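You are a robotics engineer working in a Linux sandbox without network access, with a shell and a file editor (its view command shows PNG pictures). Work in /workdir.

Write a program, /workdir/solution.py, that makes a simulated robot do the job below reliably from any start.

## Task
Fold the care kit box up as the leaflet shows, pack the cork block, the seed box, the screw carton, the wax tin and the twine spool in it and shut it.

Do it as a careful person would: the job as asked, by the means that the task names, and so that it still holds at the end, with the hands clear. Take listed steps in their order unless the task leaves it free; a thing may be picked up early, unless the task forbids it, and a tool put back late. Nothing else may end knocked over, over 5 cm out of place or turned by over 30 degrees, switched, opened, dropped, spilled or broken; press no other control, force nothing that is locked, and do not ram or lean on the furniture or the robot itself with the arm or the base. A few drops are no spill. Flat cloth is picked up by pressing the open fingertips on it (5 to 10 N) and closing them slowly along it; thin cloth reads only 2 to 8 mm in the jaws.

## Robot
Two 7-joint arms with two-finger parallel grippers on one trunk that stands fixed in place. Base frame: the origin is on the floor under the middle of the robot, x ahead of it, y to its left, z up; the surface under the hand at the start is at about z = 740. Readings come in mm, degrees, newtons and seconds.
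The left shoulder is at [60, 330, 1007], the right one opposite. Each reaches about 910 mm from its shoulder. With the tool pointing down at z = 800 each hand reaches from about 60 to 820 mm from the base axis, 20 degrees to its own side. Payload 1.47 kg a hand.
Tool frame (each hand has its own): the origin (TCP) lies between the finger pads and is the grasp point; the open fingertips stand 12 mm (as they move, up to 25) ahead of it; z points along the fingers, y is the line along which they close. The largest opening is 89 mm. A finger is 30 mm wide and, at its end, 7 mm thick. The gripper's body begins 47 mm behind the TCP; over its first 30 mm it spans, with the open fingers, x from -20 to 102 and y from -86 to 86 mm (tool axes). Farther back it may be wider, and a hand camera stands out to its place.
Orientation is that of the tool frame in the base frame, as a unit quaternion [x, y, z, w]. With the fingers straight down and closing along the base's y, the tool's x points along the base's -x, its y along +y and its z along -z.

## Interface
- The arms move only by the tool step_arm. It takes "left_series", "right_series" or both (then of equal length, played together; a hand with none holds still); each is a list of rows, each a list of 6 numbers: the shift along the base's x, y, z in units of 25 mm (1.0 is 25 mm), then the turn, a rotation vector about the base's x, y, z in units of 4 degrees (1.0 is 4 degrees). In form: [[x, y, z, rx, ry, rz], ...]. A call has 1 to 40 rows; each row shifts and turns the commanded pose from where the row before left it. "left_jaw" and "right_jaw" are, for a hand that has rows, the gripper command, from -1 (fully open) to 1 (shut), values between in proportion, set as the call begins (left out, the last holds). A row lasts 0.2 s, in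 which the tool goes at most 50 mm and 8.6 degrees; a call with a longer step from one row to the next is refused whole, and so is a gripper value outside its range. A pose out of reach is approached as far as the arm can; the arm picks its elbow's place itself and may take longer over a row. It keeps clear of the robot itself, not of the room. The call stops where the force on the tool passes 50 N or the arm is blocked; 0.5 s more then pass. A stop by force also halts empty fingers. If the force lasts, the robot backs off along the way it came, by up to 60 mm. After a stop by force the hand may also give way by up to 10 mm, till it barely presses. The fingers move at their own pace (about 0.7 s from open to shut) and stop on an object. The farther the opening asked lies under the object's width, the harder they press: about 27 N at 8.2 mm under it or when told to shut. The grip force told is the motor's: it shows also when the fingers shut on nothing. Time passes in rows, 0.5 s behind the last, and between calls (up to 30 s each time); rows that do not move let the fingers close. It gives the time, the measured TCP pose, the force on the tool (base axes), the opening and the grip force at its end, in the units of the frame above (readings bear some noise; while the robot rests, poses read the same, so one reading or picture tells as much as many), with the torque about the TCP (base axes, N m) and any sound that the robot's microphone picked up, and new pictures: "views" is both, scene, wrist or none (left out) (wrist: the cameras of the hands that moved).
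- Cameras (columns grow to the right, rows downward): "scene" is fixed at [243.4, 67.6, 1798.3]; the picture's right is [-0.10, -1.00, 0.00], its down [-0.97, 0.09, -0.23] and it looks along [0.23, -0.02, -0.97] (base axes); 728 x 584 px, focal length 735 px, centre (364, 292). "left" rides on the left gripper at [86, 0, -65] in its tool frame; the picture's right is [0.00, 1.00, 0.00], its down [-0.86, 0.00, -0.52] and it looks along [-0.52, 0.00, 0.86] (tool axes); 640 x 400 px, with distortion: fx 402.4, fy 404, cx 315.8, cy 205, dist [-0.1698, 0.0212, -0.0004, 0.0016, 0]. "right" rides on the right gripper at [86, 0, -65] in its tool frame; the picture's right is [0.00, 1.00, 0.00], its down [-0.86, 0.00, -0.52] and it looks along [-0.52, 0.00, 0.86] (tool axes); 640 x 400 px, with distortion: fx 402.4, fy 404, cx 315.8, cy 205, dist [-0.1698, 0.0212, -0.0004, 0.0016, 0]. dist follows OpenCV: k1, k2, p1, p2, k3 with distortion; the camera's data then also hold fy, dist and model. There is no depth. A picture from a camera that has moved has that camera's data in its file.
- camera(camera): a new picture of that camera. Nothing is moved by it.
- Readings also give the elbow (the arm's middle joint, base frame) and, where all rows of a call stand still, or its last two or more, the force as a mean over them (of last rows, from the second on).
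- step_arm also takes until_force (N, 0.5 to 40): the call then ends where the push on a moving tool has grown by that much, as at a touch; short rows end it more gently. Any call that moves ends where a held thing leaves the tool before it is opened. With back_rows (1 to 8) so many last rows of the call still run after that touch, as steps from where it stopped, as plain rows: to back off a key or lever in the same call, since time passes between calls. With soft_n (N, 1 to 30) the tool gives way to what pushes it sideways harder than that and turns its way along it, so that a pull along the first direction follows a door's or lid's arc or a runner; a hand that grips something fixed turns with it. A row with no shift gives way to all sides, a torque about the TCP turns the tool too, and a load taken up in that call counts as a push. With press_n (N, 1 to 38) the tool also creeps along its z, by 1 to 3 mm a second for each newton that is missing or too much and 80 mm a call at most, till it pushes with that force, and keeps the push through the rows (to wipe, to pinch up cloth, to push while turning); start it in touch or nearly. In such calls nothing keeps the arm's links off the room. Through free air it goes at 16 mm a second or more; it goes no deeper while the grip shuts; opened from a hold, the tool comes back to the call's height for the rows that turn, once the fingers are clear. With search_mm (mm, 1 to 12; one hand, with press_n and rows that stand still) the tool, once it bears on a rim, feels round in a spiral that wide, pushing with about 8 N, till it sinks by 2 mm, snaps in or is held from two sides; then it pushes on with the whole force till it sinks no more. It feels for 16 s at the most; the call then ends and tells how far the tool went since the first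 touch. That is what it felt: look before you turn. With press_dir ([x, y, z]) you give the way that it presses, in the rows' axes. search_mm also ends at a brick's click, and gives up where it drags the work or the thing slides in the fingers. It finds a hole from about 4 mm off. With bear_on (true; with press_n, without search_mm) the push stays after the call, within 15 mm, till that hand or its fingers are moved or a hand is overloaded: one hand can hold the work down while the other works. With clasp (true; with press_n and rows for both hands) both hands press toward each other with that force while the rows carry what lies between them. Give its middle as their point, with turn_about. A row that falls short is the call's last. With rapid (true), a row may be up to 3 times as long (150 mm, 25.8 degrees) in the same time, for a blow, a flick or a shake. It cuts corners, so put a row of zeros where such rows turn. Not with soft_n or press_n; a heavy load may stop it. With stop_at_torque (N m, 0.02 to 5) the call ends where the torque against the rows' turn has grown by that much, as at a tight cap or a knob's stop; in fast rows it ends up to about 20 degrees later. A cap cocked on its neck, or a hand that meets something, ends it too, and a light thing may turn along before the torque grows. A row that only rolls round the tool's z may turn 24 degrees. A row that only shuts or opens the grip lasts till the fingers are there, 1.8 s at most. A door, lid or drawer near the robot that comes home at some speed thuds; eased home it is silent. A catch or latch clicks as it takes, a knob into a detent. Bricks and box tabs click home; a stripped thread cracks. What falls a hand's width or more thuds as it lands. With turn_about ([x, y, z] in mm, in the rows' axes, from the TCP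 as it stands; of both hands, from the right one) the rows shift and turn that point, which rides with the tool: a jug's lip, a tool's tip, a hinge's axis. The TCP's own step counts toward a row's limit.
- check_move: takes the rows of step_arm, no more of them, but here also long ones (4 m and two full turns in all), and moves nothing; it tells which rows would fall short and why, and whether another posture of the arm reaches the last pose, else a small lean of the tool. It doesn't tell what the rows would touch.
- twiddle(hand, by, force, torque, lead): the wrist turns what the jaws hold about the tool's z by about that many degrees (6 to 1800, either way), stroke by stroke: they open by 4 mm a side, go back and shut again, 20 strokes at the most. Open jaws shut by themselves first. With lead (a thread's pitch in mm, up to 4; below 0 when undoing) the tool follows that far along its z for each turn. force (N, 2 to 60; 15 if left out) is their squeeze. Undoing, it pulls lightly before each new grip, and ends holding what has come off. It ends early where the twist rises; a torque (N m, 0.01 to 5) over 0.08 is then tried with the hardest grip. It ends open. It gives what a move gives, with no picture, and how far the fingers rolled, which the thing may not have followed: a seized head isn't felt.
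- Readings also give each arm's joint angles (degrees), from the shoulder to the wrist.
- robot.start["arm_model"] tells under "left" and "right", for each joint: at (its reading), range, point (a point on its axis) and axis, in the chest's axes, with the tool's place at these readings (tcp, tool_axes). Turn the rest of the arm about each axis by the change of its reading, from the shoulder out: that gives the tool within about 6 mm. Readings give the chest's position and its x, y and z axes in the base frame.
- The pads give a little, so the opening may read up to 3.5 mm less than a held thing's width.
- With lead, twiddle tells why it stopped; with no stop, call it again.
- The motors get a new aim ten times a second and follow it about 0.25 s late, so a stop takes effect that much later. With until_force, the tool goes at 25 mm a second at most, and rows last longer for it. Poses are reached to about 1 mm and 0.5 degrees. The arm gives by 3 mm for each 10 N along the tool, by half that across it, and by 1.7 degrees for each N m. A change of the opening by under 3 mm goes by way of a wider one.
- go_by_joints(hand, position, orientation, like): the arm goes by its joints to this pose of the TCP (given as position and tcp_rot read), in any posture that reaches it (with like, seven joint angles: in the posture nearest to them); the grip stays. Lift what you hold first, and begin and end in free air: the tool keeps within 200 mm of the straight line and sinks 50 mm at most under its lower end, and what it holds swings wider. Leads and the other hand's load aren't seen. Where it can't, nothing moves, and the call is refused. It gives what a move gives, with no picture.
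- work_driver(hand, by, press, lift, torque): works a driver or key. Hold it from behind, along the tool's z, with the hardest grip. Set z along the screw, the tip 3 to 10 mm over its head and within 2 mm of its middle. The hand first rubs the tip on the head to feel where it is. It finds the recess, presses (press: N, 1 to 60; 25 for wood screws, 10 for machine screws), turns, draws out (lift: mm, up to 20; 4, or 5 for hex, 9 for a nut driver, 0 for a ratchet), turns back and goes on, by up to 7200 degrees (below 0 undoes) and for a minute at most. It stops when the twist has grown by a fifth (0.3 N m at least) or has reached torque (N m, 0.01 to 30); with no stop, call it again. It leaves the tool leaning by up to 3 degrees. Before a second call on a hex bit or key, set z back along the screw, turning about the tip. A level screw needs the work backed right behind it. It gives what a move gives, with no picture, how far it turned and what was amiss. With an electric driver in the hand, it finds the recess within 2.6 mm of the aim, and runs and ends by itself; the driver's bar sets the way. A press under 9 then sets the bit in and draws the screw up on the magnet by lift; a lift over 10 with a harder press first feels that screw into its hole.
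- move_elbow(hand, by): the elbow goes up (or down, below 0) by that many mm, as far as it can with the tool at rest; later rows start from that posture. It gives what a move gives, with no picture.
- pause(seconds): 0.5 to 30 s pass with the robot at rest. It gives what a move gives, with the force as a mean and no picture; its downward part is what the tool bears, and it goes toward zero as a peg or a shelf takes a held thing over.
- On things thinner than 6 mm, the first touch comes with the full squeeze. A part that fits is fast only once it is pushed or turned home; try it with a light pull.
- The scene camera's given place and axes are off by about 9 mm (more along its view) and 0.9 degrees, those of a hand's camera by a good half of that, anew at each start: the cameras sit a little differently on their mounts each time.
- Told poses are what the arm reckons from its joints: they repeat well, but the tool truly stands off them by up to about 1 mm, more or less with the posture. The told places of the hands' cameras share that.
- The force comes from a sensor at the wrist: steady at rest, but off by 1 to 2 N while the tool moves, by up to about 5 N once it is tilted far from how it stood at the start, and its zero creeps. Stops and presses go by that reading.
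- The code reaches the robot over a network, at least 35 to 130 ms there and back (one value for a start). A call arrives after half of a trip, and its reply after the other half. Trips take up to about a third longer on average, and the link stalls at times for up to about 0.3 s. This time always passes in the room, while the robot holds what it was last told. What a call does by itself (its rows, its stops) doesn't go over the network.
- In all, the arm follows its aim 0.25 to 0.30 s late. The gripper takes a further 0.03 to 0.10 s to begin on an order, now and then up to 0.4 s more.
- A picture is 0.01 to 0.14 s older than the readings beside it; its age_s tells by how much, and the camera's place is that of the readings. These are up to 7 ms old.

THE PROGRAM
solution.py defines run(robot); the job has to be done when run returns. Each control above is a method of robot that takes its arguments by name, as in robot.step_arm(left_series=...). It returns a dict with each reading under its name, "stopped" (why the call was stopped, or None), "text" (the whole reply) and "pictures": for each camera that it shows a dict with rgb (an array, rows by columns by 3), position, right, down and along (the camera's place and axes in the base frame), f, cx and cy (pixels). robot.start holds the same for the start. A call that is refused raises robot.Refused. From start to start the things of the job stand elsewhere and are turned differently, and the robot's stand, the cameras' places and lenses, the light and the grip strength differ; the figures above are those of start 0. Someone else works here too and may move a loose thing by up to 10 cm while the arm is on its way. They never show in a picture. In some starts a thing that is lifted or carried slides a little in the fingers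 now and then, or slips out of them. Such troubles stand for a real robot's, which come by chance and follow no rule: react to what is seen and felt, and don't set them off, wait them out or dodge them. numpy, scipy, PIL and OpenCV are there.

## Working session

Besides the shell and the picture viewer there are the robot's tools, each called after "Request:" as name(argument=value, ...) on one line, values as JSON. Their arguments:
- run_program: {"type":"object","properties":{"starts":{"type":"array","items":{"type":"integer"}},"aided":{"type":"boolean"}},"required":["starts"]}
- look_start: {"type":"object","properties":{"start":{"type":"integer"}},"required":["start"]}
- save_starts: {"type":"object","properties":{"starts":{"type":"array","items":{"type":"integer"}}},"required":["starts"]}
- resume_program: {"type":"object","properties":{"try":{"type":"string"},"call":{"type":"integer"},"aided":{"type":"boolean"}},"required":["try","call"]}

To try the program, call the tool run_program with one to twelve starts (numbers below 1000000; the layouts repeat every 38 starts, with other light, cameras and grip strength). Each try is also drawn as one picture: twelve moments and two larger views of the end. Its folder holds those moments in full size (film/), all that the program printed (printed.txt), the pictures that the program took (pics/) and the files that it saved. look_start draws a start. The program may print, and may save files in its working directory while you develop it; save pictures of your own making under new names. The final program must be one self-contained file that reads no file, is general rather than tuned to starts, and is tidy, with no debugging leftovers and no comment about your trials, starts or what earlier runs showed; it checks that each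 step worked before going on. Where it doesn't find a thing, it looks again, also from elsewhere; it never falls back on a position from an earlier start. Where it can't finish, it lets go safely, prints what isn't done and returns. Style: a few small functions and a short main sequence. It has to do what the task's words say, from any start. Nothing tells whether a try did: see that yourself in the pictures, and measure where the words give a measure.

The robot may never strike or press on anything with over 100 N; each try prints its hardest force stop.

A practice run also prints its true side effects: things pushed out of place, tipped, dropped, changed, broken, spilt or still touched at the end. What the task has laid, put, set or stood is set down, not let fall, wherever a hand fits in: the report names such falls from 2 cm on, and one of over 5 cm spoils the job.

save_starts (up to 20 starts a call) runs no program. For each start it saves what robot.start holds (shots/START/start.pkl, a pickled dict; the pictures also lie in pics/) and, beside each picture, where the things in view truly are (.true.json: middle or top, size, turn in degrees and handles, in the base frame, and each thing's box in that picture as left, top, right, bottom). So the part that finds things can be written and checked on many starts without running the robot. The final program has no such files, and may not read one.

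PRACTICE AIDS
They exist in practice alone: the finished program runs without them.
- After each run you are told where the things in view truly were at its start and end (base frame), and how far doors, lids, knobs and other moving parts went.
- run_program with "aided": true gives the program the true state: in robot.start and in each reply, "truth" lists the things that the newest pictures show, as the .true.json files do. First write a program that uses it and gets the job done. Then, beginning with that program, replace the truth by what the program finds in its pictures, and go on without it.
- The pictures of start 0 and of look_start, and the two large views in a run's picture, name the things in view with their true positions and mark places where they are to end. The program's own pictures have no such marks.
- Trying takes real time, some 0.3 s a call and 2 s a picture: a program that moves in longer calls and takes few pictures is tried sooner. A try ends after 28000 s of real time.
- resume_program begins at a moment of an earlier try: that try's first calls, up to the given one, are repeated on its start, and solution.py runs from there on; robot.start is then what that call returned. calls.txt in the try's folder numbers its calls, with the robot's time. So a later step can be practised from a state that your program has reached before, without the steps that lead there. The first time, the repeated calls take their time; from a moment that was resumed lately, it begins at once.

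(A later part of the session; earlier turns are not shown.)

```bash
cd /workdir; ls; wc -l src/*.py; cat src/a_rig.py src/b_view.py
```

```text
my
pics
runs
shots
solution.py
src
start0
  261 src/a_rig.py
  186 src/b_view.py
   50 src/c_model.py
   62 src/d_ground.py
  156 src/e_job.py
  256 src/f_fold.py
  108 src/g_goods.py
  107 src/h_pack.py
  128 src/i_shut.py
 1314 total
"""Fold the care kit box, pack the five goods in it and shut it.

Lengths are in mm, angles in degrees. In the box's frame u runs from the middle
of its base toward the lid, v to the left and w up from the table.
"""
import re
from functools import partial

import cv2
import numpy as np
from scipy.optimize import least_squares
from scipy.spatial.transform import Rotation

TABLE = 740.0
CARD = 2.7
TIP = 24.5            # shut fingertips, ahead of the TCP
HALF_FINGER = 15.0
WRIST = 240.0         # wrist, behind the TCP
REACH = 700.0         # wrist, from the shoulder
GIVE = 0.95           # of an arm that bears on the table, for each newton
ALONG, ACROSS, UP = np.eye(3)
SIDE = {"left": 1, "right": -1}
OTHER = {"left": "right", "right": "left"}
SLID_OUT = "left the tool"
SHOULDER = {"left": np.array([60.0, 330.0, 1007.0]), "right": np.array([60.0, -330.0, 1007.0])}


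class Trouble(Exception):
    """A step of the job could not be done."""


def require(condition, complaint):
    if not condition:
        raise Trouble(complaint)


# ---------------------------------------------------------------- geometry

def unit(vector):
    return np.asarray(vector, float) / np.linalg.norm(vector)


def turn(axis, angle):
    return Rotation.from_rotvec(unit(axis) * np.radians(angle)).as_matrix()


def heading(angle):
    return turn(UP, angle)[:, 0]


def bearing(vector):
    return np.degrees(np.arctan2(vector[1], vector[0]))


def wrap(angle, period=360):
    return (angle + period / 2) % period - period / 2


def down(azimuth):
    """Tool axes with the fingers straight down and the camera toward this azimuth."""
    return turn(UP, azimuth) @ np.diag([1.0, -1.0, -1.0])


def outward(hand):
    return down(90 * SIDE[hand])


def tip_ahead(gap):
    """How far the fingertips stand ahead of the TCP at this opening."""
    return 25 - 13 * ((gap - 12) / 77) ** 2


class Frame:
    """A place and a heading on the table."""

    def __init__(self, x, y, yaw=0.0):
        self.x, self.y, self.yaw = x, y, yaw
        self.origin = np.array([x, y, TABLE])
        self.axes = turn(UP, yaw)

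    def point(self, local):
        return self.origin + np.asarray(local, float) @ self.axes.T

    def local(self, point):
        return (np.asarray(point, float) - self.origin) @ self.axes

    def is_near(self, other, mm, degrees):
        return np.linalg.norm(self.origin - other.origin) < mm and abs(wrap(self.yaw - other.yaw)) < degrees

    def tips(self, local, tool):
        """The pose that has the middle of the shut fingertips at this point."""
        return self.point(local - TIP * tool[:, 2]), self.axes @ tool

    def nose(self, local, tool, ahead=TIP):
        """The pose that has the fingertips' edge that faces away from the camera at this point."""
        return self.point(local - ahead * tool[:, 2] + HALF_FINGER * tool[:, 0]), self.axes @ tool

    def pad(self, local, tool, gap):
        """The pose that has the tip of the pad that is nearer to the robot at this point."""
        across = tool[:, 1] * np.sign(tool[0, 1])
        return self.point(local - tip_ahead(gap) * tool[:, 2] + gap / 2 * across), self.axes @ tool


ROOM = Frame(0.0, 0.0)


def roll(hand, position, tool):
    """The camera's azimuth, counted from the way that the arm points."""
    return wrap(bearing(tool[:, 0]) - bearing(position - SHOULDER[hand]))


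def within_reach(hand, position, tool):
    """Lean the tool about its fingertips as little as the arm's reach needs."""
    tips = position + TIP * tool[:, 2]
    axis = np.cross(UP, SHOULDER[hand] - position)
    for lean in range(26):
        leaned = turn(axis, lean) @ tool
        if np.linalg.norm(tips - (TIP + WRIST) * leaned[:, 2] - SHOULDER[hand]) <= REACH:
            break
    return tips - TIP * leaned[:, 2], leaned


def row(shift, spin=(0, 0, 0)):
    return [*(np.asarray(shift, float) / 25), *(np.asarray(spin, float) / 4)]


STILL = row((0, 0, 0))


# ---------------------------------------------------------------- the robot

class Rig:
    """The robot, its latest readings and what is known of its hand cameras."""

    def __init__(self, robot):
        self.robot = robot
        self.now = robot.start
        self.mounts = {hand: np.zeros(6) for hand in SIDE}
        self.bearing = {}

    def call(self, control, **arguments):
        self.now = getattr(self.robot, control)(**arguments)
        return self.now["stopped"]

    def pose(self, hand):
        tool = Rotation.from_quat(self.now[hand + "_tcp_rot"]).as_matrix()
        return np.array(self.now[hand + "_position"], float), tool

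    def tips(self, hand):
        position, tool = self.pose(hand)
        return position + TIP * tool[:, 2]

    def force(self, hand):
        return np.array(self.now[hand + "_contact_force"], float)

    def gap(self, hand):
        return self.now[hand + "_finger_gap"]

    def look(self, hand):
        """Take a picture, having first put the elbow back up if rolling the wrist has swung it out."""
        if abs(self.now[hand + "_joint angles"][2]) > 35:
            self.call("move_elbow", hand=hand, by=150)
        view = View(self.robot.camera(camera=hand)["pictures"][hand], hand, self.mounts[hand])
        view.hide_fingers(*self.pose(hand), self.gap(hand))
        return view

    def settle(self, hand, position, tool):
        """Go by the joints to a pose, with the elbow up and the wrist unwound."""
        side = SIDE[hand]
        like = [-side * bearing(position - SHOULDER[hand]), 15, 0, 110, 0, 60, side * roll(hand, position, tool)]
        self.call("go_by_joints", hand=hand, position=position.tolist(),
                  orientation=Rotation.from_matrix(tool).as_quat().tolist(), like=[float(a) for a in like])

    def rows(self, paths, mm, degrees):
        """Rows that take each hand through its poses, the hands keeping in step."""
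        at = {hand: self.pose(hand) for hand in paths}
        rows = {hand: [] for hand in paths}
        for k in range(max(map(len, paths.values()))):
            legs = {}
            for hand, path in paths.items():
                goal = within_reach(hand, *path[min(k, len(path) - 1)])
                spin = Rotation.from_matrix(goal[1] @ at[hand][1].T).as_rotvec()
                legs[hand] = goal[0] - at[hand][0], np.degrees(spin)
                at[hand] = goal
            count = 1 + int(max(max(np.linalg.norm(shift) / mm, np.linalg.norm(spin) / degrees)
                                for shift, spin in legs.values()))
            for hand, (shift, spin) in legs.items():
                rows[hand] += [row(shift / count, spin / count)] * count
        return rows

    def play(self, rows, gap=None, **options):
        """Play the rows; tell why they were stopped, if they were."""
        for first in range(0, len(next(iter(rows.values()))), 40):
            arguments = {hand + "_series": series[first:first + 40] for hand, series in rows.items()}
            if gap is not None and first == 0:
                arguments.update({hand + "_jaw": float(np.clip(1 - gap / 44.5, -1, 1)) for hand in rows})
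            stopped = self.call("step_arm", **arguments, **options)
            if stopped:
                return stopped
        return None

    def attempt(self, paths, mm=40, degrees=8, gap=None, rest=0, **options):
        """Move along the paths; tell why their end was not reached, if it wasn't."""
        self.ease_off(*paths)
        rows = self.rows(paths, mm, degrees)
        stopped = self.play({hand: series + [STILL] * rest for hand, series in rows.items()}, gap, **options)
        short = max(np.linalg.norm(self.pose(hand)[0] - within_reach(hand, *path[-1])[0]) for hand, path in paths.items())
        return stopped or ("the place is out of reach" if "out of reach" in self.now["text"] and short > 6 else None)

    def move(self, paths, **options):
        """Move along the paths to their end, also when card slides out of the fingers on the way."""
        for _ in range(4):
            stopped = self.attempt(paths, **options)
            if not stopped or SLID_OUT not in stopped:
                break
            for hand, push in self.bearing.items():
                if self.force(hand)[2] < np.linalg.norm(push) / 2:
                    self.bear_on(hand, push)
            paths = {hand: path[np.argmin([np.linalg.norm(pose[0] - self.pose(hand)[0]) for pose in path]):]
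                     for hand, path in paths.items()}
        require(not stopped, stopped)

    def lifted(self, hand, height):
        """The hand's pose, raised until its fingertips are at least this high."""
        position, tool = self.pose(hand)
        return position + UP * max(0, TABLE + height - self.tips(hand)[2]), tool

    def swing(self, hand, position, tool, clear=0):
        """A path up to a clear height and over to a pose, the wrist rolling the way that its joint allows."""
        start, now = self.lifted(hand, clear)
        change = roll(hand, position, tool) - roll(hand, start, now)
        shares = (0, 1 / 3, 2 / 3) if abs(change) > 120 else (0,)
        return {hand: [(start + (position - start) * share, turn(UP, change * share) @ now) for share in shares]
                + [(position, tool)]}

    def grip(self, hand, gap):
        self.play({hand: [STILL] * 4}, gap)
        return self.gap(hand)

    def press(self, hand, newtons, direction, rows, **options):
        """Play the rows while pressing, also on from where card slides out of the fingers."""
        for _ in range(4):
            stopped = self.play({hand: rows}, press_n=newtons, press_dir=unit(direction).tolist(), **options)
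            if not stopped or SLID_OUT not in stopped:
                break
            rows = rows[int(re.search(r"\d+", stopped).group()) - 1:]
        require(not stopped, stopped)

    def bear_on(self, hand, push):
        """Push with this force and keep pushing while the other hand works."""
        newtons = float(np.linalg.norm(push))
        self.press(hand, newtons, push, [STILL] * 9, bear_on=True)
        self.bearing[hand] = push
        require(self.force(hand)[2] > newtons / 2 and abs(self.tips(hand)[2] - TABLE) < 10,
                "the %s hand doesn't hold the box down" % hand)

    def ease_off(self, *hands):
        """Take a lasting push back the way it was put on, so that the fingers don't drag the card."""
        for hand in hands:
            if hand in self.bearing:
                self.play({hand: [row(-GIVE * self.bearing.pop(hand) / 3)] * 3})


# ---------------------------------------------------------------- pictures

class View:
    """A hand camera's picture; mount corrects the camera's place and axes, in its own axes."""

    def __init__(self, picture, hand, mount):
        self.picture, self.hand = picture, hand
        self.rgb = np.array(picture["rgb"], np.float32)
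        self.place(mount)

    def place(self, mount):
        told = np.column_stack([self.picture[axis] for axis in ("right", "down", "along")])
        self.position = self.picture["position"] + told @ mount[:3]
        self.axes = told @ Rotation.from_rotvec(np.radians(mount[3:])).as_matrix()

    def pixels(self, points):
        seen = (points - self.position) @ self.axes
        depth = np.maximum(seen[..., 2], 1.0)
        x, y = seen[..., 0] / depth, seen[..., 1] / depth
        k1, k2, p1, p2, k3 = self.picture["dist"]
        r = np.minimum(x * x + y * y, 1.6)
        bend = 1 + r * (k1 + r * (k2 + r * k3))
        column = x * bend + 2 * p1 * x * y + p2 * (r + 2 * x * x)
        line = y * bend + 2 * p2 * x * y + p1 * (r + 2 * y * y)
        return np.stack([self.picture["cx"] + self.picture["f"] * column,
                         self.picture["cy"] + self.picture["fy"] * line], -1)

    def hide_fingers(self, position, tool, gap):
        for side in (-1, 1):
            for wide, thick, end in ((18, 10, tip_ahead(gap) + 2), (10, 17, tip_ahead(gap) - 7)):
                corners = np.array([(x, side * y, z) for x in (-wide, wide) for y in (gap / 2 - 3, gap / 2 + thick)
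                                    for z in (-25, end)])
                outline = cv2.convexHull(self.pixels(position + corners @ tool.T).astype(np.int32))
                cv2.fillConvexPoly(self.rgb, outline, (np.nan,) * 3)

    def colours(self, points, blur=0.7):
        """The colours at a 2-D array of points; NaN where the picture doesn't show them."""
        pixels = np.clip(self.pixels(points), -50, 5000).astype(np.float32)
        smooth = cv2.GaussianBlur(self.rgb, (0, 0), blur)
        return cv2.remap(smooth, pixels, None, cv2.INTER_LINEAR, borderValue=(np.nan,) * 3)

    def brightness(self, points, blur=0.7):
        return self.colours(points, blur).mean(-1) + 10


def tint(colours):
    """Warmth, greenness and lightness, on a log scale."""
    red, green, blue = np.moveaxis(np.log(colours + 5), -1, 0)
    return np.stack([red - blue, green - (red + blue) / 2, (red + green + blue) / 3], -1)


def grid(xs, ys, height):
    return np.stack(np.broadcast_arrays(xs[:, None], ys[None, :], TABLE + height), -1)


# ---------------------------------------------------------------- finding outlines

# Card is lighter than the table, and yellower than the floor.
CARD_SHADES = np.array([(1 / 3, 1 / 3, 1 / 3), (0.7, 0.7, -0.9), (1, 0, -1)]).T


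def edge_points(lines, height=CARD, spacing=7):
    """Rows of point and normal along lines (u0, v0, u1, v1) that have the brighter side on their left."""
    rows = []
    for u0, v0, u1, v1 in lines:
        count = max(1, round(np.hypot(u1 - u0, v1 - v0) / spacing))
        for share in (np.arange(count) + 0.5) / count:
            rows.append([u0 + share * (u1 - u0), v0 + share * (v1 - v0), height, *unit([v1 - v0, u0 - u1, 0])])
    return np.array(rows)


def on_side(hand, edges):
    """Edges on the left of the box, or their twins on the right."""
    return edges * np.tile([1, SIDE[hand], 1], 2)


def both_sides(edges):
    return np.vstack([on_side(hand, edges) for hand in SIDE])


def slopes(views, xs, ys, height):
    """How clearly the level plane at this height gets brighter along x and along y."""
    total, count = 0.0, 0.0
    for view in views:
        colours = view.colours(grid(xs, ys, height), blur=0.7 * (xs[1] - xs[0]))
        light = np.log(np.maximum(colours @ CARD_SHADES[:, 1], 0) + 10)
        slope = np.array(np.gradient(light))
        slope /= np.hypot(*slope) + 0.08
        total, count = total + np.nan_to_num(slope), count + np.isfinite(slope)
    return (total / np.maximum(count, 1)).astype(np.float32)


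def search(views, edges, around, span, yaws, step):
    """The frame, within span of a place, in which the pictures show these edges best."""
    inner = int(span / step)
    outer = inner + int(np.hypot(edges[:, 0], edges[:, 1]).max() / step) + 2
    offsets = step * np.arange(-outer, outer + 1)
    maps = {w: slopes(views, around.x + offsets, around.y + offsets, w) for w in set(edges[:, 2])}
    best, size = (-np.inf, None), 2 * inner + 1
    for yaw in yaws:
        axes = turn(UP, yaw)
        cells = np.round(edges[:, :3] @ axes.T / step).astype(int) + outer - inner
        score = np.zeros((size, size), np.float32)
        for (i, j, _), (nx, ny, _), w in zip(cells, (edges[:, 3:] @ axes.T).tolist(), edges[:, 2]):
            score -= nx * maps[w][0, i:i + size, j:j + size] + ny * maps[w][1, i:i + size, j:j + size]
        i, j = np.unravel_index(score.argmax(), score.shape)
        if score[i, j] > best[0]:
            best = score[i, j], Frame(around.x + (i - inner) * step, around.y + (j - inner) * step, yaw)
    return best[1]


def trace(view, edges, frame, window):
    """For each edge point: how far along its normal the edge shows (NaN if it doesn't), and if it is in sight."""
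    steps = np.arange(-window - 1.5, window + 1.6, 0.25)
    lines = edges[:, None, :3] + steps[:, None] * edges[:, None, 3:]
    along = np.cross(edges[:, None, 3:], UP)
    colours = np.mean([view.colours(frame.point(lines + shift * along)) for shift in (-2.4, -1.2, 0, 1.2, 2.4)], 0)
    in_sight = np.isfinite(colours).all((1, 2))
    shades = np.maximum(np.nan_to_num(colours) @ CARD_SHADES, 0) + 12
    inside, outside = shades[:, :-12], shades[:, 12:]
    peak = (inside - outside + shades[:, 4:-8] - shades[:, 8:-4]).max(-1).argmax(1)
    clear = (inside / outside).max(-1)[np.arange(len(peak)), peak] > 1.1
    found = in_sight & clear & (peak > 0) & (peak < inside.shape[1] - 1)
    return np.where(found, steps[peak + 6], np.nan), in_sight & (shades[..., 0].max(1) > 55)


def refine(views, edges, frame, mounts=None, windows=(4, 2.5)):
    """Fit the frame to the traced edges; with mounts given, fit the cameras' mounts as well."""
    hands = list(mounts or ())
    for window in windows:
        marks = []
        for view in views:
            offset = trace(view, edges, frame, window)[0]
            model, offset = edges[np.isfinite(offset)], offset[np.isfinite(offset), None]
            spots = model[:, :3] + offset * model[:, 3:]
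            pixels = view.pixels(frame.point(spots))
            along = view.pixels(frame.point(spots + np.cross(model[:, 3:], UP))) - pixels
            across = along[:, ::-1] * [1, -1] / np.linalg.norm(along, axis=1, keepdims=True)
            marks.append((view, model[:, :3], pixels, across))

        def misfit(values):
            for k, hand in enumerate(hands):
                for view in views:
                    if view.hand == hand:
                        view.place(values[3 + 6 * k:9 + 6 * k])
            moved = Frame(*values[:3])
            errors = [((view.pixels(moved.point(points)) - pixels) * across).sum(1)
                      for view, points, pixels, across in marks]
            return np.concatenate(errors + [(values - first) * 0.05])

        first = np.concatenate([[frame.x, frame.y, frame.yaw]] + [mounts[hand] for hand in hands])
        values = least_squares(misfit, first, loss="cauchy", f_scale=window / 3, x_scale="jac").x
        misfit(values)
        frame = Frame(*values[:3])
        for k, hand in enumerate(hands):
            mounts[hand] = values[3 + 6 * k:9 + 6 * k]
    return frame


def agreement(views, edges, frame):
    """The share of the edge points in sight that lie on an edge, in the direction where it is least."""
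    matched, seen = np.zeros(2), np.zeros(2)
    for view in views:
        offset, in_sight = trace(view, edges, frame, 3.5)
        matched += (edges[np.abs(np.nan_to_num(offset, nan=9)) < 1.8, 3:5] ** 2).sum(0)
        seen += (edges[in_sight, 3:5] ** 2).sum(0)
    return (matched / np.maximum(seen, 8)).min()


def shows(view, edges, frame):
    """Whether the picture shows most of these edges."""
    return np.mean(np.abs(np.nan_to_num(trace(view, edges, frame, 4)[0], nan=9)) < 3) > 0.5


def fold_angle(view, frame, hinge, out, up, spots, least, sign=1):
    """How far a panel is folded from out toward up: where its edge, swung through the picture, meets a step in light.

    The spots on its edge are given as lengths along the hinge and away from it. With no step, the least angle is told.
    """
    angles = np.arange(least - 2, 120)
    arc = np.outer(np.cos(np.radians(angles)), out) + np.outer(np.sin(np.radians(angles)), up)
    light = view.brightness(frame.point([hinge + along * np.cross(out, up) + away * arc for along, away in spots]))
    steps = sign * np.nan_to_num(light[:, 4:] - light[:, :-4]).mean(0)
    return angles[2 + steps.argmax()] if steps.max() > 14 else least
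```

```bash
cd /workdir; cat src/c_model.py src/d_ground.py src/e_job.py
```

```text
# ---------------------------------------------------------------- the box

# The left half of each panel's cut edge while it lies flat.
CUTS = {
    "flap": edge_points([(290.6, 0, 290.6, 79), (287.9, 81.7, 256.8, 92.2)]),
    "wing": edge_points([(247.6, 101.7, 236.7, 129.6), (231.7, 132.2, 162.7, 132.2),
                         (158.8, 130.4, 146.7, 124), (146.7, 124, 134.2, 115.1)]),
    "back wall": edge_points([(115, 101.7, 78, 101.7)]),
    "front wall": edge_points([(-78, 101.7, -115, 101.7)]),
    "back ear": edge_points([(121.9, 116, 121.9, 132), (117.3, 135.2, 101.1, 143.2), (97, 142.9, 72, 142.9)]),
    "side": edge_points([(69, 145, -69, 145)]),
    "front ear": edge_points([(-73, 142.9, -104, 142.9), (-108.1, 142.1, -124.1, 134.1), (-126.4, 132, -126.4, 107)]),
    "inner wall": edge_points([(-129.3, 98.7, -163.3, 96.2), (-164.8, 95, -164.8, 76),
                               (-167.8, 70, -167.8, 42), (-164.8, 36, -164.8, 0)]),
    "slot": edge_points([(-65, 73, -65, 40), (-69.4, 40, -69.4, 73)]),
}
BEHIND_EARS = ("front wall", "back wall")
BLANK = both_sides(np.vstack([cut for panel, cut in CUTS.items() if panel not in BEHIND_EARS]))
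# What the left camera sees of the folded tray: the front wall's top, and the near side's top and foot.
WALL_TOP = edge_points([(-75.4, 90, -75.4, -90), (-68.1, -90, -68.1, 90)], height=46, spacing=14)
TRAY = np.vstack([WALL_TOP, edge_points([(62, 103, -60, 103)], height=44.8),
                  edge_points([(62, 101.5, -60, 101.5)], height=0, spacing=12)])
BACK_HINGE = np.array([74, 0, CARD / 2])
FLAP_HINGE = np.array([256, 0, CARD / 2])
WALL, LID, FLAP = 43.3, 138.7, 35.0


def slant(angle):
    """The direction that rises from u toward w by this angle."""
    return np.array([np.cos(np.radians(angle)), 0, np.sin(np.radians(angle))])


def on_lid(angle, along):
    """The point this far along the lid's outer face, the lid folded by this angle on an upright back wall."""
    return BACK_HINGE + WALL * slant(90.5) + along * slant(90.5 + angle) + CARD / 2 * slant(0.5 + angle)


def flanks(*lines):
    """Points along lines on the left of the box, and their twins on the right."""
    return both_sides(edge_points(lines, height=0))[:, :3]


WALLS = flanks((-70, 0, -70, 102), (-70, 102, 70, 102), (70, 102, 70, 60))

# What the box and the hands need of the table at each stage.
TRAY_ROOM = np.vstack([BLANK[:, :3], flanks((20, 178, -20, 178))])
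LID_ROOM = flanks((-76, 110, 130, 110), (130, 132, 290, 132), (180, 166, 216, 166), (290, 50, 420, 50))
PACKING_ROOM = flanks((-76, 112, 80, 112), (90, 150, 215, 150), (215, 60, 360, 60))


# ---------------------------------------------------------------- the table

class Ground:
    """The table as the survey shows it: its wood's colour, its front edge and the room between things."""

    STEP = 4.0
    RIM = 8.0         # of a thing, that may pass for wood
    XS, YS = np.arange(200, 1000, STEP), np.arange(-720, 640, STEP)

    def __init__(self, views, blank):
        beside = blank.point(BLANK[:, :3] + 12 * BLANK[:, 3:])[None]
        self.wood = {hand: np.nanmedian([tint(view.colours(beside)) for view in views if view.hand == hand], (0, 1, 2))
                     for hand in SIDE}
        cells = grid(self.XS, self.YS, 0)
        tints = np.array([tint(view.colours(cells, blur=2)) - self.wood[view.hand] for view in views])
        seen = np.isfinite(tints[..., 0]).sum(0)
        bare = ((tints[..., 0] > -0.17) & (np.abs(tints[..., 1]) < 0.11)).sum(0) >= 0.4 * seen
        u, v, _ = np.moveaxis(blank.local(cells), -1, 0)
        counted = (seen > 0) & ((np.abs(u - 62) > 235) | (np.abs(v) > 150))
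        share = (bare & counted).sum(1) / np.maximum(counted.sum(1), 1)
        first = 3 + np.argmax((share[6:] + share[5:-1] - share[1:-5] - share[:-6])[:80])
        self.edge = self.XS[first]
        bare[:first + 3] = True
        cores = cv2.morphologyEx((~bare).astype(np.uint8), cv2.MORPH_OPEN, np.ones((5, 5)))
        things = cv2.morphologyEx(cv2.dilate(cores, np.ones((7, 7))) & ~bare, cv2.MORPH_CLOSE, np.ones((15, 15)))
        self.room = self.STEP * (cv2.distanceTransform(1 - things, cv2.DIST_L2, 5)
                                 - cv2.distanceTransform(things, cv2.DIST_L2, 5)) - self.RIM

    def block(self, point):
        """Note that a finger has met a thing here."""
        distance = np.hypot(self.XS[:, None] - point[0], self.YS[None, :] - point[1])
        self.room = np.minimum(self.room, distance - HALF_FINGER - self.RIM)

    def clearance(self, points):
        """How far these points are from the nearest thing; below 0 inside one."""
        i = np.clip(np.round((points[..., 0] - self.XS[0]) / self.STEP).astype(int), 0, len(self.XS) - 1)
        j = np.clip(np.round((points[..., 1] - self.YS[0]) / self.STEP).astype(int), 0, len(self.YS) - 1)
        return self.room[i, j]

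    def place(self, x, outline):
        """The frame at this x that keeps the outline clear of things, as near to both arms as may be."""
        def cost(frame):
            return abs(frame.y + 140) + 10 * max(0, 10 - self.clearance(frame.point(outline)).min())
        return min((Frame(x, y) for y in np.arange(-320, -60, self.STEP)), key=cost)

    def waypoint(self, start, goal):
        """A frame on the way from start to goal that the blank can be slid to in one go."""
        shift, spin = np.array([goal.x - start.x, goal.y - start.y]), wrap(goal.yaw - start.yaw)
        share = min(1, 110 / (np.linalg.norm(shift) + 1e-6), 25 / (abs(spin) + 1e-6))
        if share == 1:
            return goal

        def cost(aside):
            x, y = [start.x, start.y] + share * shift + aside
            frames = [Frame(start.x + part * (x - start.x), start.y + part * (y - start.y),
                            start.yaw + part * share * spin) for part in (0.5, 1)]
            overlap = sum(max(0, 10 - self.clearance(frame.point(BLANK[::3, :3])).min()) for frame in frames)
            return np.linalg.norm(aside) + 10 * overlap + 10 * max(0, self.edge + 40 - x), frames[1]
        asides = [np.array([dx, dy]) for dx in range(-80, 81, 10) for dy in range(-80, 81, 10)]
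        return min(map(cost, asides), key=lambda pair: pair[0])[1]


# ---------------------------------------------------------------- the job's state

TRAVEL = 66           # fingertips pass over everything that stands on the table
LOOK = 146
FORWARD, BACKWARD = down(0), down(180)
SURVEY = {"right": [(400, -200, 275, 180), (480, -120, 195, 90), (560, -200, 235, 0), (500, -260, 125, -90)],
          "left": [(420, 200, 275, 180), (400, -80, 235, 180), (450, -150, 155, -90), (520, -60, 195, 0),
                   (500, -40, 115, 90)]}
PARKED = {"right": ROOM.tips((480, -480, 180), outward("right")), "left": ROOM.tips((480, 200, 180), outward("left"))}


class Job:
    """The robot, the table, where the box stands and what has been done to it."""

    def __init__(self, robot):
        self.rig = Rig(robot)
        self.ground = None
        self.box = self.station = ROOM
        self.placing = None
        self.flat = {(panel, hand) for panel in CUTS if panel not in BEHIND_EARS for hand in SIDE}
        self.goods = {data[0]: Good(*data) for data in GOODS}

    def edges(self, hand):
        """The box's edges that this hand's camera can go by."""
        flat = [on_side(side, CUTS[panel]) for panel, side in sorted(self.flat)]
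        return np.vstack(flat + ([] if ("slot", hand) in self.flat else [on_side(hand, TRAY)]))

    def lift(self, *panels, hands=tuple(SIDE)):
        """Note that these panels no longer lie flat."""
        self.flat -= {(panel, hand) for panel in panels for hand in hands}

    def lies_flat(self, view, panel):
        return shows(view, on_side(view.hand, CUTS[panel]), self.box)

    def is_moved(self):
        return not self.box.is_near(self.station, 25, 8)

    def go(self, hand, points, tool=None, **options):
        """Take the fingertips through points of the box's frame."""
        tool = outward(hand) if tool is None else tool
        self.rig.move({hand: [self.box.tips(point, tool) for point in points]}, **options)

    def rise(self, *hands, height=TRAVEL):
        self.rig.move({hand: [self.rig.lifted(hand, height)] for hand in hands})

    def hover(self, hand, u, v, height=LOOK):
        """The path up and over to a place beside or above the box."""
        return self.rig.swing(hand, *self.box.tips((u, v, height), outward(hand)), clear=TRAVEL)

    def recognise(self, view):
        """Find the box anew in a picture: near where it stood and, unless it is right there, farther off too."""
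        edges, best, found = self.edges(view.hand), 0.5, None
        for span, spin, step, doubt in ((12, 5, 1.5, 0), (140, 45, 3, 0.12)):
            yaws = self.box.yaw + np.arange(-spin, spin + 0.1, step / 2)
            frame = refine([view], edges, search([view], edges, self.box, span, yaws, step))
            quality = agreement([view], edges, frame) - doubt
            if quality > best:
                best, found = quality, frame
            if found and (best > 0.88 or found.is_near(self.box, 4, 1.5)):
                break
        self.box = found or self.box
        return bool(found)

    def locate(self, hand, u, v):
        """Look at the box from above this place, and from higher up if it doesn't show."""
        for height in (LOOK, LOOK + 60, LOOK + 120):
            self.rig.move(self.hover(hand, u, v, height), gap=0)
            view = self.rig.look(hand)
            if self.recognise(view):
                return view
        raise Trouble("the box is not to be seen")

    def confirm(self, hand, u, v):
        view = self.locate(hand, u, v)
        require(not self.is_moved(), "the box has been moved")
        return view

    def bear_on(self, hand, newtons, against=(0, 0, 0)):
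        """Press down and keep pressing; the slant toward the shoulder makes up for the arm's give."""
        inward = unit((SHOULDER[hand] - self.rig.tips(hand)) * [1, 1, 0])
        self.rig.bear_on(hand, newtons * unit(0.33 * inward + self.box.axes @ against - UP))

    def pin(self, hand, look, spot, against, lean=0):
        """Look with one hand, and pin the box down with the other, braced against the push that is to come."""
        other = OTHER[hand]
        self.rig.move(self.hover(hand, *look) | self.hover(other, *spot, TRAVEL), gap=0)
        self.confirm(hand, *look)
        self.go(other, [(*spot, TRAVEL), (*spot, 8.5)], turn(ACROSS, -lean) @ outward(other), mm=20)
        self.bear_on(other, 35, against)
        return self.confirm(hand, *look)


# ---------------------------------------------------------------- finding and placing the blank

def survey(job):
    """Look at the table with both hands; find the blank, the cameras' mounts and the free room."""
    rig = job.rig
    for shift in ((0, 0, 0), (40, 40, 30)):
        poses = {hand: [ROOM.tips(np.add(stop[:3], shift), down(stop[3])) for stop in SURVEY[hand]] for hand in SIDE}
        for hand in SIDE:
            rig.settle(hand, *poses[hand][0])
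        views = []
        for hand in ("right", "left"):
            for pose in poses[hand]:
                rig.move({hand: [pose]}, gap=89)
                views.append(rig.look(hand))
            if hand == "right":
                rig.move({hand: [PARKED[hand]]})
        blank = search(views, BLANK[::2], Frame(540, -100), 320, range(-180, 180, 3), 4)
        blank = refine(views, BLANK, blank, rig.mounts, windows=(10, 7, 4, 2.5, 2))
        if all(agreement([view for view in views if view.hand == hand], BLANK, blank) > 0.5 for hand in SIDE):
            job.box, job.station, job.ground = blank, blank, Ground(views, blank)
            return
        rig.mounts = {hand: np.zeros(6) for hand in SIDE}
    raise Trouble("the flat box is not to be seen")


def slide_blank(job, goal):
    """Slide the blank under two fingertips, each pressing on one of its small panels."""
    spots = [(u, v * SIDE[hand], 0) for panel, u, v in (("front ear", -98, 123), ("back ear", 96, 123), ("wing", 198, 114))
             for hand in SIDE if (panel, hand) in job.flat]

    def cost(pair):
        left, right = (np.array([job.box.point(spot), goal.point(spot)]) for spot in pair)
        far = max(np.linalg.norm(left - SHOULDER["left"], axis=1).max(), np.linalg.norm(right - SHOULDER["right"], axis=1).max())
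        overhang = job.ground.edge + 28 - min(left[:, 0].min(), right[:, 0].min())
        crowding = 150 - (left[:, 1] - right[:, 1]).min()
        return max(far, 700) - 0.3 * np.linalg.norm(left[0] - right[0]) + 20 * max(0, overhang, crowding)

    pair = dict(zip(SIDE, min(((left, right) for left in spots for right in spots), key=cost)))

    def poses(frame, height):
        return {hand: ROOM.tips(frame.point(spot) + UP * (height - TABLE), outward(hand)) for hand, spot in pair.items()}

    job.rig.move({hand: [job.rig.lifted(hand, TRAVEL), poses(job.box, TRAVEL)[hand], poses(job.box, 6)[hand]]
                  for hand in pair}, gap=0)
    way = [Frame(job.box.x + part * (goal.x - job.box.x), job.box.y + part * (goal.y - job.box.y),
                 job.box.yaw + part * wrap(goal.yaw - job.box.yaw)) for part in (0.5, 1)]
    rows = job.rig.rows({hand: [poses(frame, 6)[hand] for frame in way] for hand in pair}, mm=8, degrees=3)
    job.rig.play({hand: [STILL] * 5 + series for hand, series in rows.items()}, press_n=14, press_dir=[0, 0, -1])
    job.box = goal
    job.rise(*pair)


def place_blank(job):
    """Bring the blank square in front of the robot, where both hands reach all round it."""
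    goal = job.ground.place(max(460, job.ground.edge + 50), TRAY_ROOM)
    for _ in range(12):
        room = [job.ground.clearance(frame.point(TRAY_ROOM)).min() for frame in (job.box, goal)]
        if job.box.is_near(goal, 16, 4) and room[0] > min(0, room[1] - 8):
            return
        slide_blank(job, job.ground.waypoint(job.box, goal))
        job.locate("right", *job.box.local(job.box.point((40, 0, 0)) - 130 * ACROSS)[:2])
    require(job.box.is_near(goal, 30, 10), "the flat box doesn't slide into reach")
```

```bash
cd /workdir; cat src/f_fold.py
```

```text
# ---------------------------------------------------------------- folding the tray

def arc_rows(inward, radius, start, end, count):
    """Rows along which the free edge of a panel swings up."""
    angles = np.radians(np.linspace(start, end, count + 1))
    points = radius * (np.outer(-np.cos(angles), inward) + np.outer(np.sin(angles), UP))
    return [row(step) for step in np.diff(points, axis=0)]


def pry_up(job, hand, edge, out, tool, radius, newtons, angle=45):
    """Press the side of the fingers against a flat panel's edge and take it up by friction."""
    outside = edge + (HALF_FINGER + 4) * out
    job.go(hand, [outside + TRAVEL * UP, outside + 18 * UP], tool, gap=0)
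    job.rig.attempt({hand: [job.box.tips(outside - UP, tool)]}, mm=4, rest=1, until_force=7)
    if job.rig.tips(hand)[2] > TABLE + 5:
        job.ground.block(job.rig.tips(hand))
        job.placing = None
        raise Trouble("a thing lies beside the box")
    inward = -job.box.axes @ out
    job.rig.press(hand, newtons, inward, [STILL] * 7 + arc_rows(inward, radius, 0, angle, 9))


def panel_angle(job, view, hinge, out, length, least=66):
    spots = [(along, length) for along in range(-32, 33, 4)]
    return fold_angle(view, job.box, hinge + CARD / 2 * UP, out, UP, spots, least)


def fold_panel(job, view, panel, hinge, tool, length, top, wait, newtons=15):
    """Pry a panel up, get under it and push it past upright, since it springs back."""
    hand, out = view.hand, tool[:, 0]

    def at(away, up):
        return hinge + (away + HALF_FINGER) * out + up * UP

    def under(angle, radius, up):
        cos, sin = np.cos(np.radians(angle)), np.sin(np.radians(angle))
        return at(radius * cos + CARD / 2 * sin, radius * sin + CARD / 2 * (1 - cos) + up)

    if job.lies_flat(view, panel) or panel_angle(job, view, hinge, out, length, least=5) < 25:
        pry_up(job, hand, hinge + length * out, out, tool, length, newtons)
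        job.rig.play({hand: arc_rows(-job.box.axes @ out, length, 48, 75, 5)})
        job.go(hand, [at(0.8 * length, length + 4), at(length + 4, length - 8), at(length + 4, 4)], tool, mm=20)
    else:
        job.go(hand, [at(length + 4, TRAVEL), at(length + 4, 4)], tool)
    over = list(zip(np.linspace(90, top, 5), np.linspace(0.7 * length, length - 8, 5)))
    job.go(hand, [under(angle, length, -14) for angle in (25, 40, 60)]
           + [under(angle, radius, -1) for angle, radius in over], tool, mm=9, rest=wait)
    job.go(hand, [under(angle, radius, 2) for angle, radius in over[-2::-1]]
           + [under(60, length, -8), at(0.6 * length, TRAVEL)], tool, mm=20)


def fold_side(job, hand):
    side = SIDE[hand]
    hinge, look = 101.5 * side * ACROSS, (0, 135 * side)
    view = job.pin(hand, look, (0, -45 * side), 0.15 * side * ACROSS)
    job.lift("side", "front ear", "back ear", hands=[hand])
    fold_panel(job, view, "side", hinge, outward(hand), 43.5, 150, 25)
    require(panel_angle(job, job.locate(hand, *look), hinge, side * ACROSS, 43.5) > 75, "the side doesn't stay up")


def sweep_ear(job, hand, end):
    """Swing the ear at one end (-1 front, 1 back) of a standing side inward, past square."""
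    side = SIDE[hand]

    def behind(angle, off=0, height=11):
        cos, sin = np.cos(np.radians(angle)), np.sin(np.radians(angle))
        along, normal = np.array([end * cos, -side * sin]), np.array([end * sin, side * cos])
        finger = normal / np.maximum(np.abs(normal), 0.5) * [9, HALF_FINGER]
        return (*([end * 70.8, side * 103] + 38 * along + (CARD / 2 + off) * normal + finger), height)

    job.go(hand, [behind(-5, 18, TRAVEL), behind(-5, 18)], mm=30)
    job.go(hand, [behind(angle) for angle in np.linspace(0, 152, 11)], mm=12, rest=12)
    job.go(hand, [behind(134), behind(115), behind(95), behind(78, 3), behind(78, 3, TRAVEL)], mm=25)


def fold_ears(job, hand):
    side = SIDE[hand]
    job.pin(hand, (0, 135 * side), (0, -45 * side), np.zeros(3))
    for end in (-1, 1):
        sweep_ear(job, hand, end)
    view = job.locate(hand, 0, 135 * side)
    require(all(job.lies_flat(view, panel) for panel in BEHIND_EARS), "the ears don't stay in")
    job.flat |= {(panel, hand) for panel in BEHIND_EARS}


def crease_front_wall(job):
    """Pry the inner wall up and crease it at the wall's top, which leaves a corner to push on."""
    job.pin("right", (0, -135), (48, 72), -0.15 * ALONG)
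    job.lift("front wall", "inner wall")
    job.go("right", [(-184, -25, TRAVEL + 30)], FORWARD)
    pry_up(job, "right", np.array([-164.8, -25, 0]), -ALONG, FORWARD, 90, 10, angle=30)
    job.go("right", [(-155, -25, 44), (-130, -25, 44), (-112, -25, 40), (-91, -25, 33)], FORWARD, mm=6, rest=4)
    job.go("right", [(-115, -25, 45), (-140, -25, 75), (-140, -40, 90)], FORWARD, mm=20)
    require(not job.lies_flat(job.locate("right", 0, -135), "inner wall"), "the inner wall doesn't come up")


def astride(job, hand, gap, *points, tilt=0):
    """A path of the outer pad of a hand that straddles the front wall."""
    v, tool = {"left": 77, "right": -54}[hand], turn(ACROSS, -tilt) @ outward(hand)
    return {hand: [job.box.pad((u, v, w), tool, gap) for u, w in points]}


def raise_front_wall(job):
    """Push the front wall upright with one pad; the other finger then pins the base."""
    rig, path = job.rig, partial(astride, job, "right")
    view = job.pin("right", (60, -130), (48, 72), -0.15 * ALONG)
    rig.move(path(89, (-146, 85), (-146, 14)), gap=89)
    rig.move(path(64, (-129, 12), (-125, 3.5)), mm=6, gap=64)
    if job.lies_flat(view, "front wall"):
        inward = job.box.axes @ ALONG
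        rig.press("right", 12, inward, [STILL] * 6 + arc_rows(inward, 43, 5, 50, 10))
    else:
        rig.move(path(64, (-108, 8), (-100, 24)), mm=6)
    rig.move(path(64, (-92, 30), (-77, 26)), mm=6)
    rig.move(path(64, (-78, 12), (-78, 3)), mm=8)
    job.bear_on("right", 20)


def roll_inner_wall(job):
    """Roll the inner wall down under one fingertip, and hold it there."""
    rig, path = job.rig, partial(astride, job, "left")
    job.locate("left", 60, 130)
    job.go("left", [(-67, 100, 100)], gap=50)
    rig.move(path(50, (-92, 75)))
    rig.move(path(50, (-92, 44), (-93, 34), (-97, 24), (-97, 10), (-96, 3)), mm=5, rest=1)
    rig.move(path(26, (-78, 3.5)), gap=26, rest=2)
    rig.move(path(22, (-77, 3.5)), gap=0, rest=2)


def pinch_tabs_home(job):
    """Pinch the double wall with both hands, rocking them while the tabs still scrape on the base."""
    rig = job.rig

    def both(gap, u, tilt=0):
        return astride(job, "left", gap, (u, 3.5), tilt=tilt) | astride(job, "right", gap, (u, 3.5), tilt=tilt)

    rig.move(astride(job, "right", 26, (-78, 3.5)), gap=26, rest=2)
    rig.move(both(14, -76), gap=0, rest=4)
    for tilt in (6, 12, 0, 12):
        if rig.gap("left") > 12:
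            rig.move(both(14, -76, tilt), rest=3)
    rig.move(both(10, -75.4), rest=2)
    rig.play({hand: [STILL] * 4 for hand in SIDE}, gap=35)
    job.rise(*SIDE)


def lock_front_wall(job):
    raise_front_wall(job)
    roll_inner_wall(job)
    pinch_tabs_home(job)
    job.rig.move(job.hover("left", 0, 190) | job.hover("right", 60, -130))
    require(shows(job.locate("right", 60, -130), on_side("right", WALL_TOP), job.box), "the tabs don't lock")
    job.lift("slot")


# ---------------------------------------------------------------- folding the lid

def grip_front_wall(job):
    job.rig.move(job.hover("left", -70.7, 70, TRAVEL), gap=35)
    job.go("left", [(-70.7, 70, 20)], mm=20)
    require(6 < job.rig.grip("left", 0) < 13, "the front wall is not in the left hand")


def release_front_wall(job):
    job.rig.grip("left", 35)
    job.rig.move(job.hover("left", -20, 190))


def slide_tray(job, goal):
    """Slide the box by its front wall."""
    job.rig.move(job.hover("right", 20, -200))
    grip_front_wall(job)
    position, tool = job.rig.pose("left")
    job.rig.move({"left": [(goal.point(job.box.local(position)), goal.axes @ job.box.axes.T @ tool)],
                  "right": [goal.tips((20, -200, LOOK), outward("right"))]}, mm=12, degrees=2, rest=1)
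    job.box = goal
    release_front_wall(job)
    job.locate("right", 20, -130)
    require(job.box.is_near(goal, 16, 5), "the box doesn't slide along")


def place_for_lid(job):
    slide_tray(job, job.ground.place(max(400, job.ground.edge - 10), LID_ROOM))


def place_for_packing(job):
    slide_tray(job, job.ground.place(max(470, job.ground.edge + 78), PACKING_ROOM))


def fold_wing(job, hand):
    side = SIDE[hand]
    hinge, look = np.array([198, 96.3 * side, 0]), (150, 135 * side)
    view = job.pin(hand, look, (180, -48 * side), 0.15 * side * ACROSS)
    job.lift("wing", hands=[hand])
    fold_panel(job, view, "wing", hinge, outward(hand), 35.9, 154, 25)
    require(panel_angle(job, job.locate(hand, *look), hinge, side * ACROSS, 35.9) > 78, "the wing doesn't stay up")


def fold_flap(job):
    def look_from_behind():
        job.go("right", [(290, -20, LOOK)], FORWARD)
        return job.rig.look("right")

    hinge = np.array([256, -20, 0])
    job.pin("right", (150, -135), (180, 25), 0.15 * ALONG, lean=20)
    job.lift("flap")
    fold_panel(job, look_from_behind(), "flap", hinge, FORWARD, 34.6, 100, 2, newtons=18)
    job.locate("right", 150, -135)
    require(panel_angle(job, look_from_behind(), hinge, ALONG, 34.6, least=-10) > 25, "the flap doesn't stay up")


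def lift_lid_by_flap(job):
    """Pinch the flap, bend it just enough, and lift the lid by it until a finger fits under."""
    rig, tool = job.rig, outward("right")
    job.go("right", [(266, -50, TRAVEL)], gap=60)
    job.go("right", [(266, -50, 11.5)])
    job.go("right", [(258, -50, 11.5)], gap=20, rest=2)
    job.go("right", [(256, -50, 11.5)], gap=0, rest=3)
    require(1.2 < rig.gap("right") < 7, "the flap is not in the right hand")
    held = job.box.local(rig.pose("right")[0]) - FLAP_HINGE

    def lifted(angle, lean, pull=3, off=0):
        tilt = turn(ACROSS, -lean)
        hinge = BACK_HINGE + (WALL + LID + pull) * slant(angle)
        return job.box.point(hinge + tilt @ (held + off * UP)), job.box.axes @ tilt @ tool

    rig.move({"right": [lifted(0, 14, pull=0), lifted(0, 30, pull=0)]}, degrees=4, rest=15)
    rig.move({"right": [lifted(angle, 0.6 * angle) for angle in (5, 15, 30, 45, 55)]}, mm=14, degrees=4, rest=10)
    rig.move({"right": [lifted(40, 18), lifted(25, 3)]}, mm=14, degrees=4)
    rig.grip("right", 45)
    rig.move({"right": [lifted(25, 3, off=45)]})


def push_back_wall_up(job):
    """Push the lid forward from behind, so that the back wall folds, and let it spring back."""
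    def path(*points):
        return {"right": [job.box.nose((u, -40, w), FORWARD) for u, w in points]}

    arc = [(BACK_HINGE + 176 * slant(angle) - 19 * UP)[::2] for angle in (26, 32, 40, 50)]
    job.rig.move(path((230, 170), (278, 130), (276, 40)), gap=0)
    job.rig.move(path((255, 45), *arc, (150, 125), (110, 140), (70, 142), (30, 135)), mm=12, rest=5)
    job.rig.move(path((110, 145), (200, 130), (250, 170)), mm=25)


def raise_back_wall(job):
    job.rig.move(job.hover("left", 0, 135) | job.hover("right", 60, -135))
    job.confirm("right", 60, -135)
    grip_front_wall(job)
    job.lift("back wall")
    lift_lid_by_flap(job)
    push_back_wall_up(job)
    job.go("right", [(120, -230, 170)])
    release_front_wall(job)
    require(not job.lies_flat(job.locate("right", 20, -130), "back wall"), "the back wall doesn't stay up")
```

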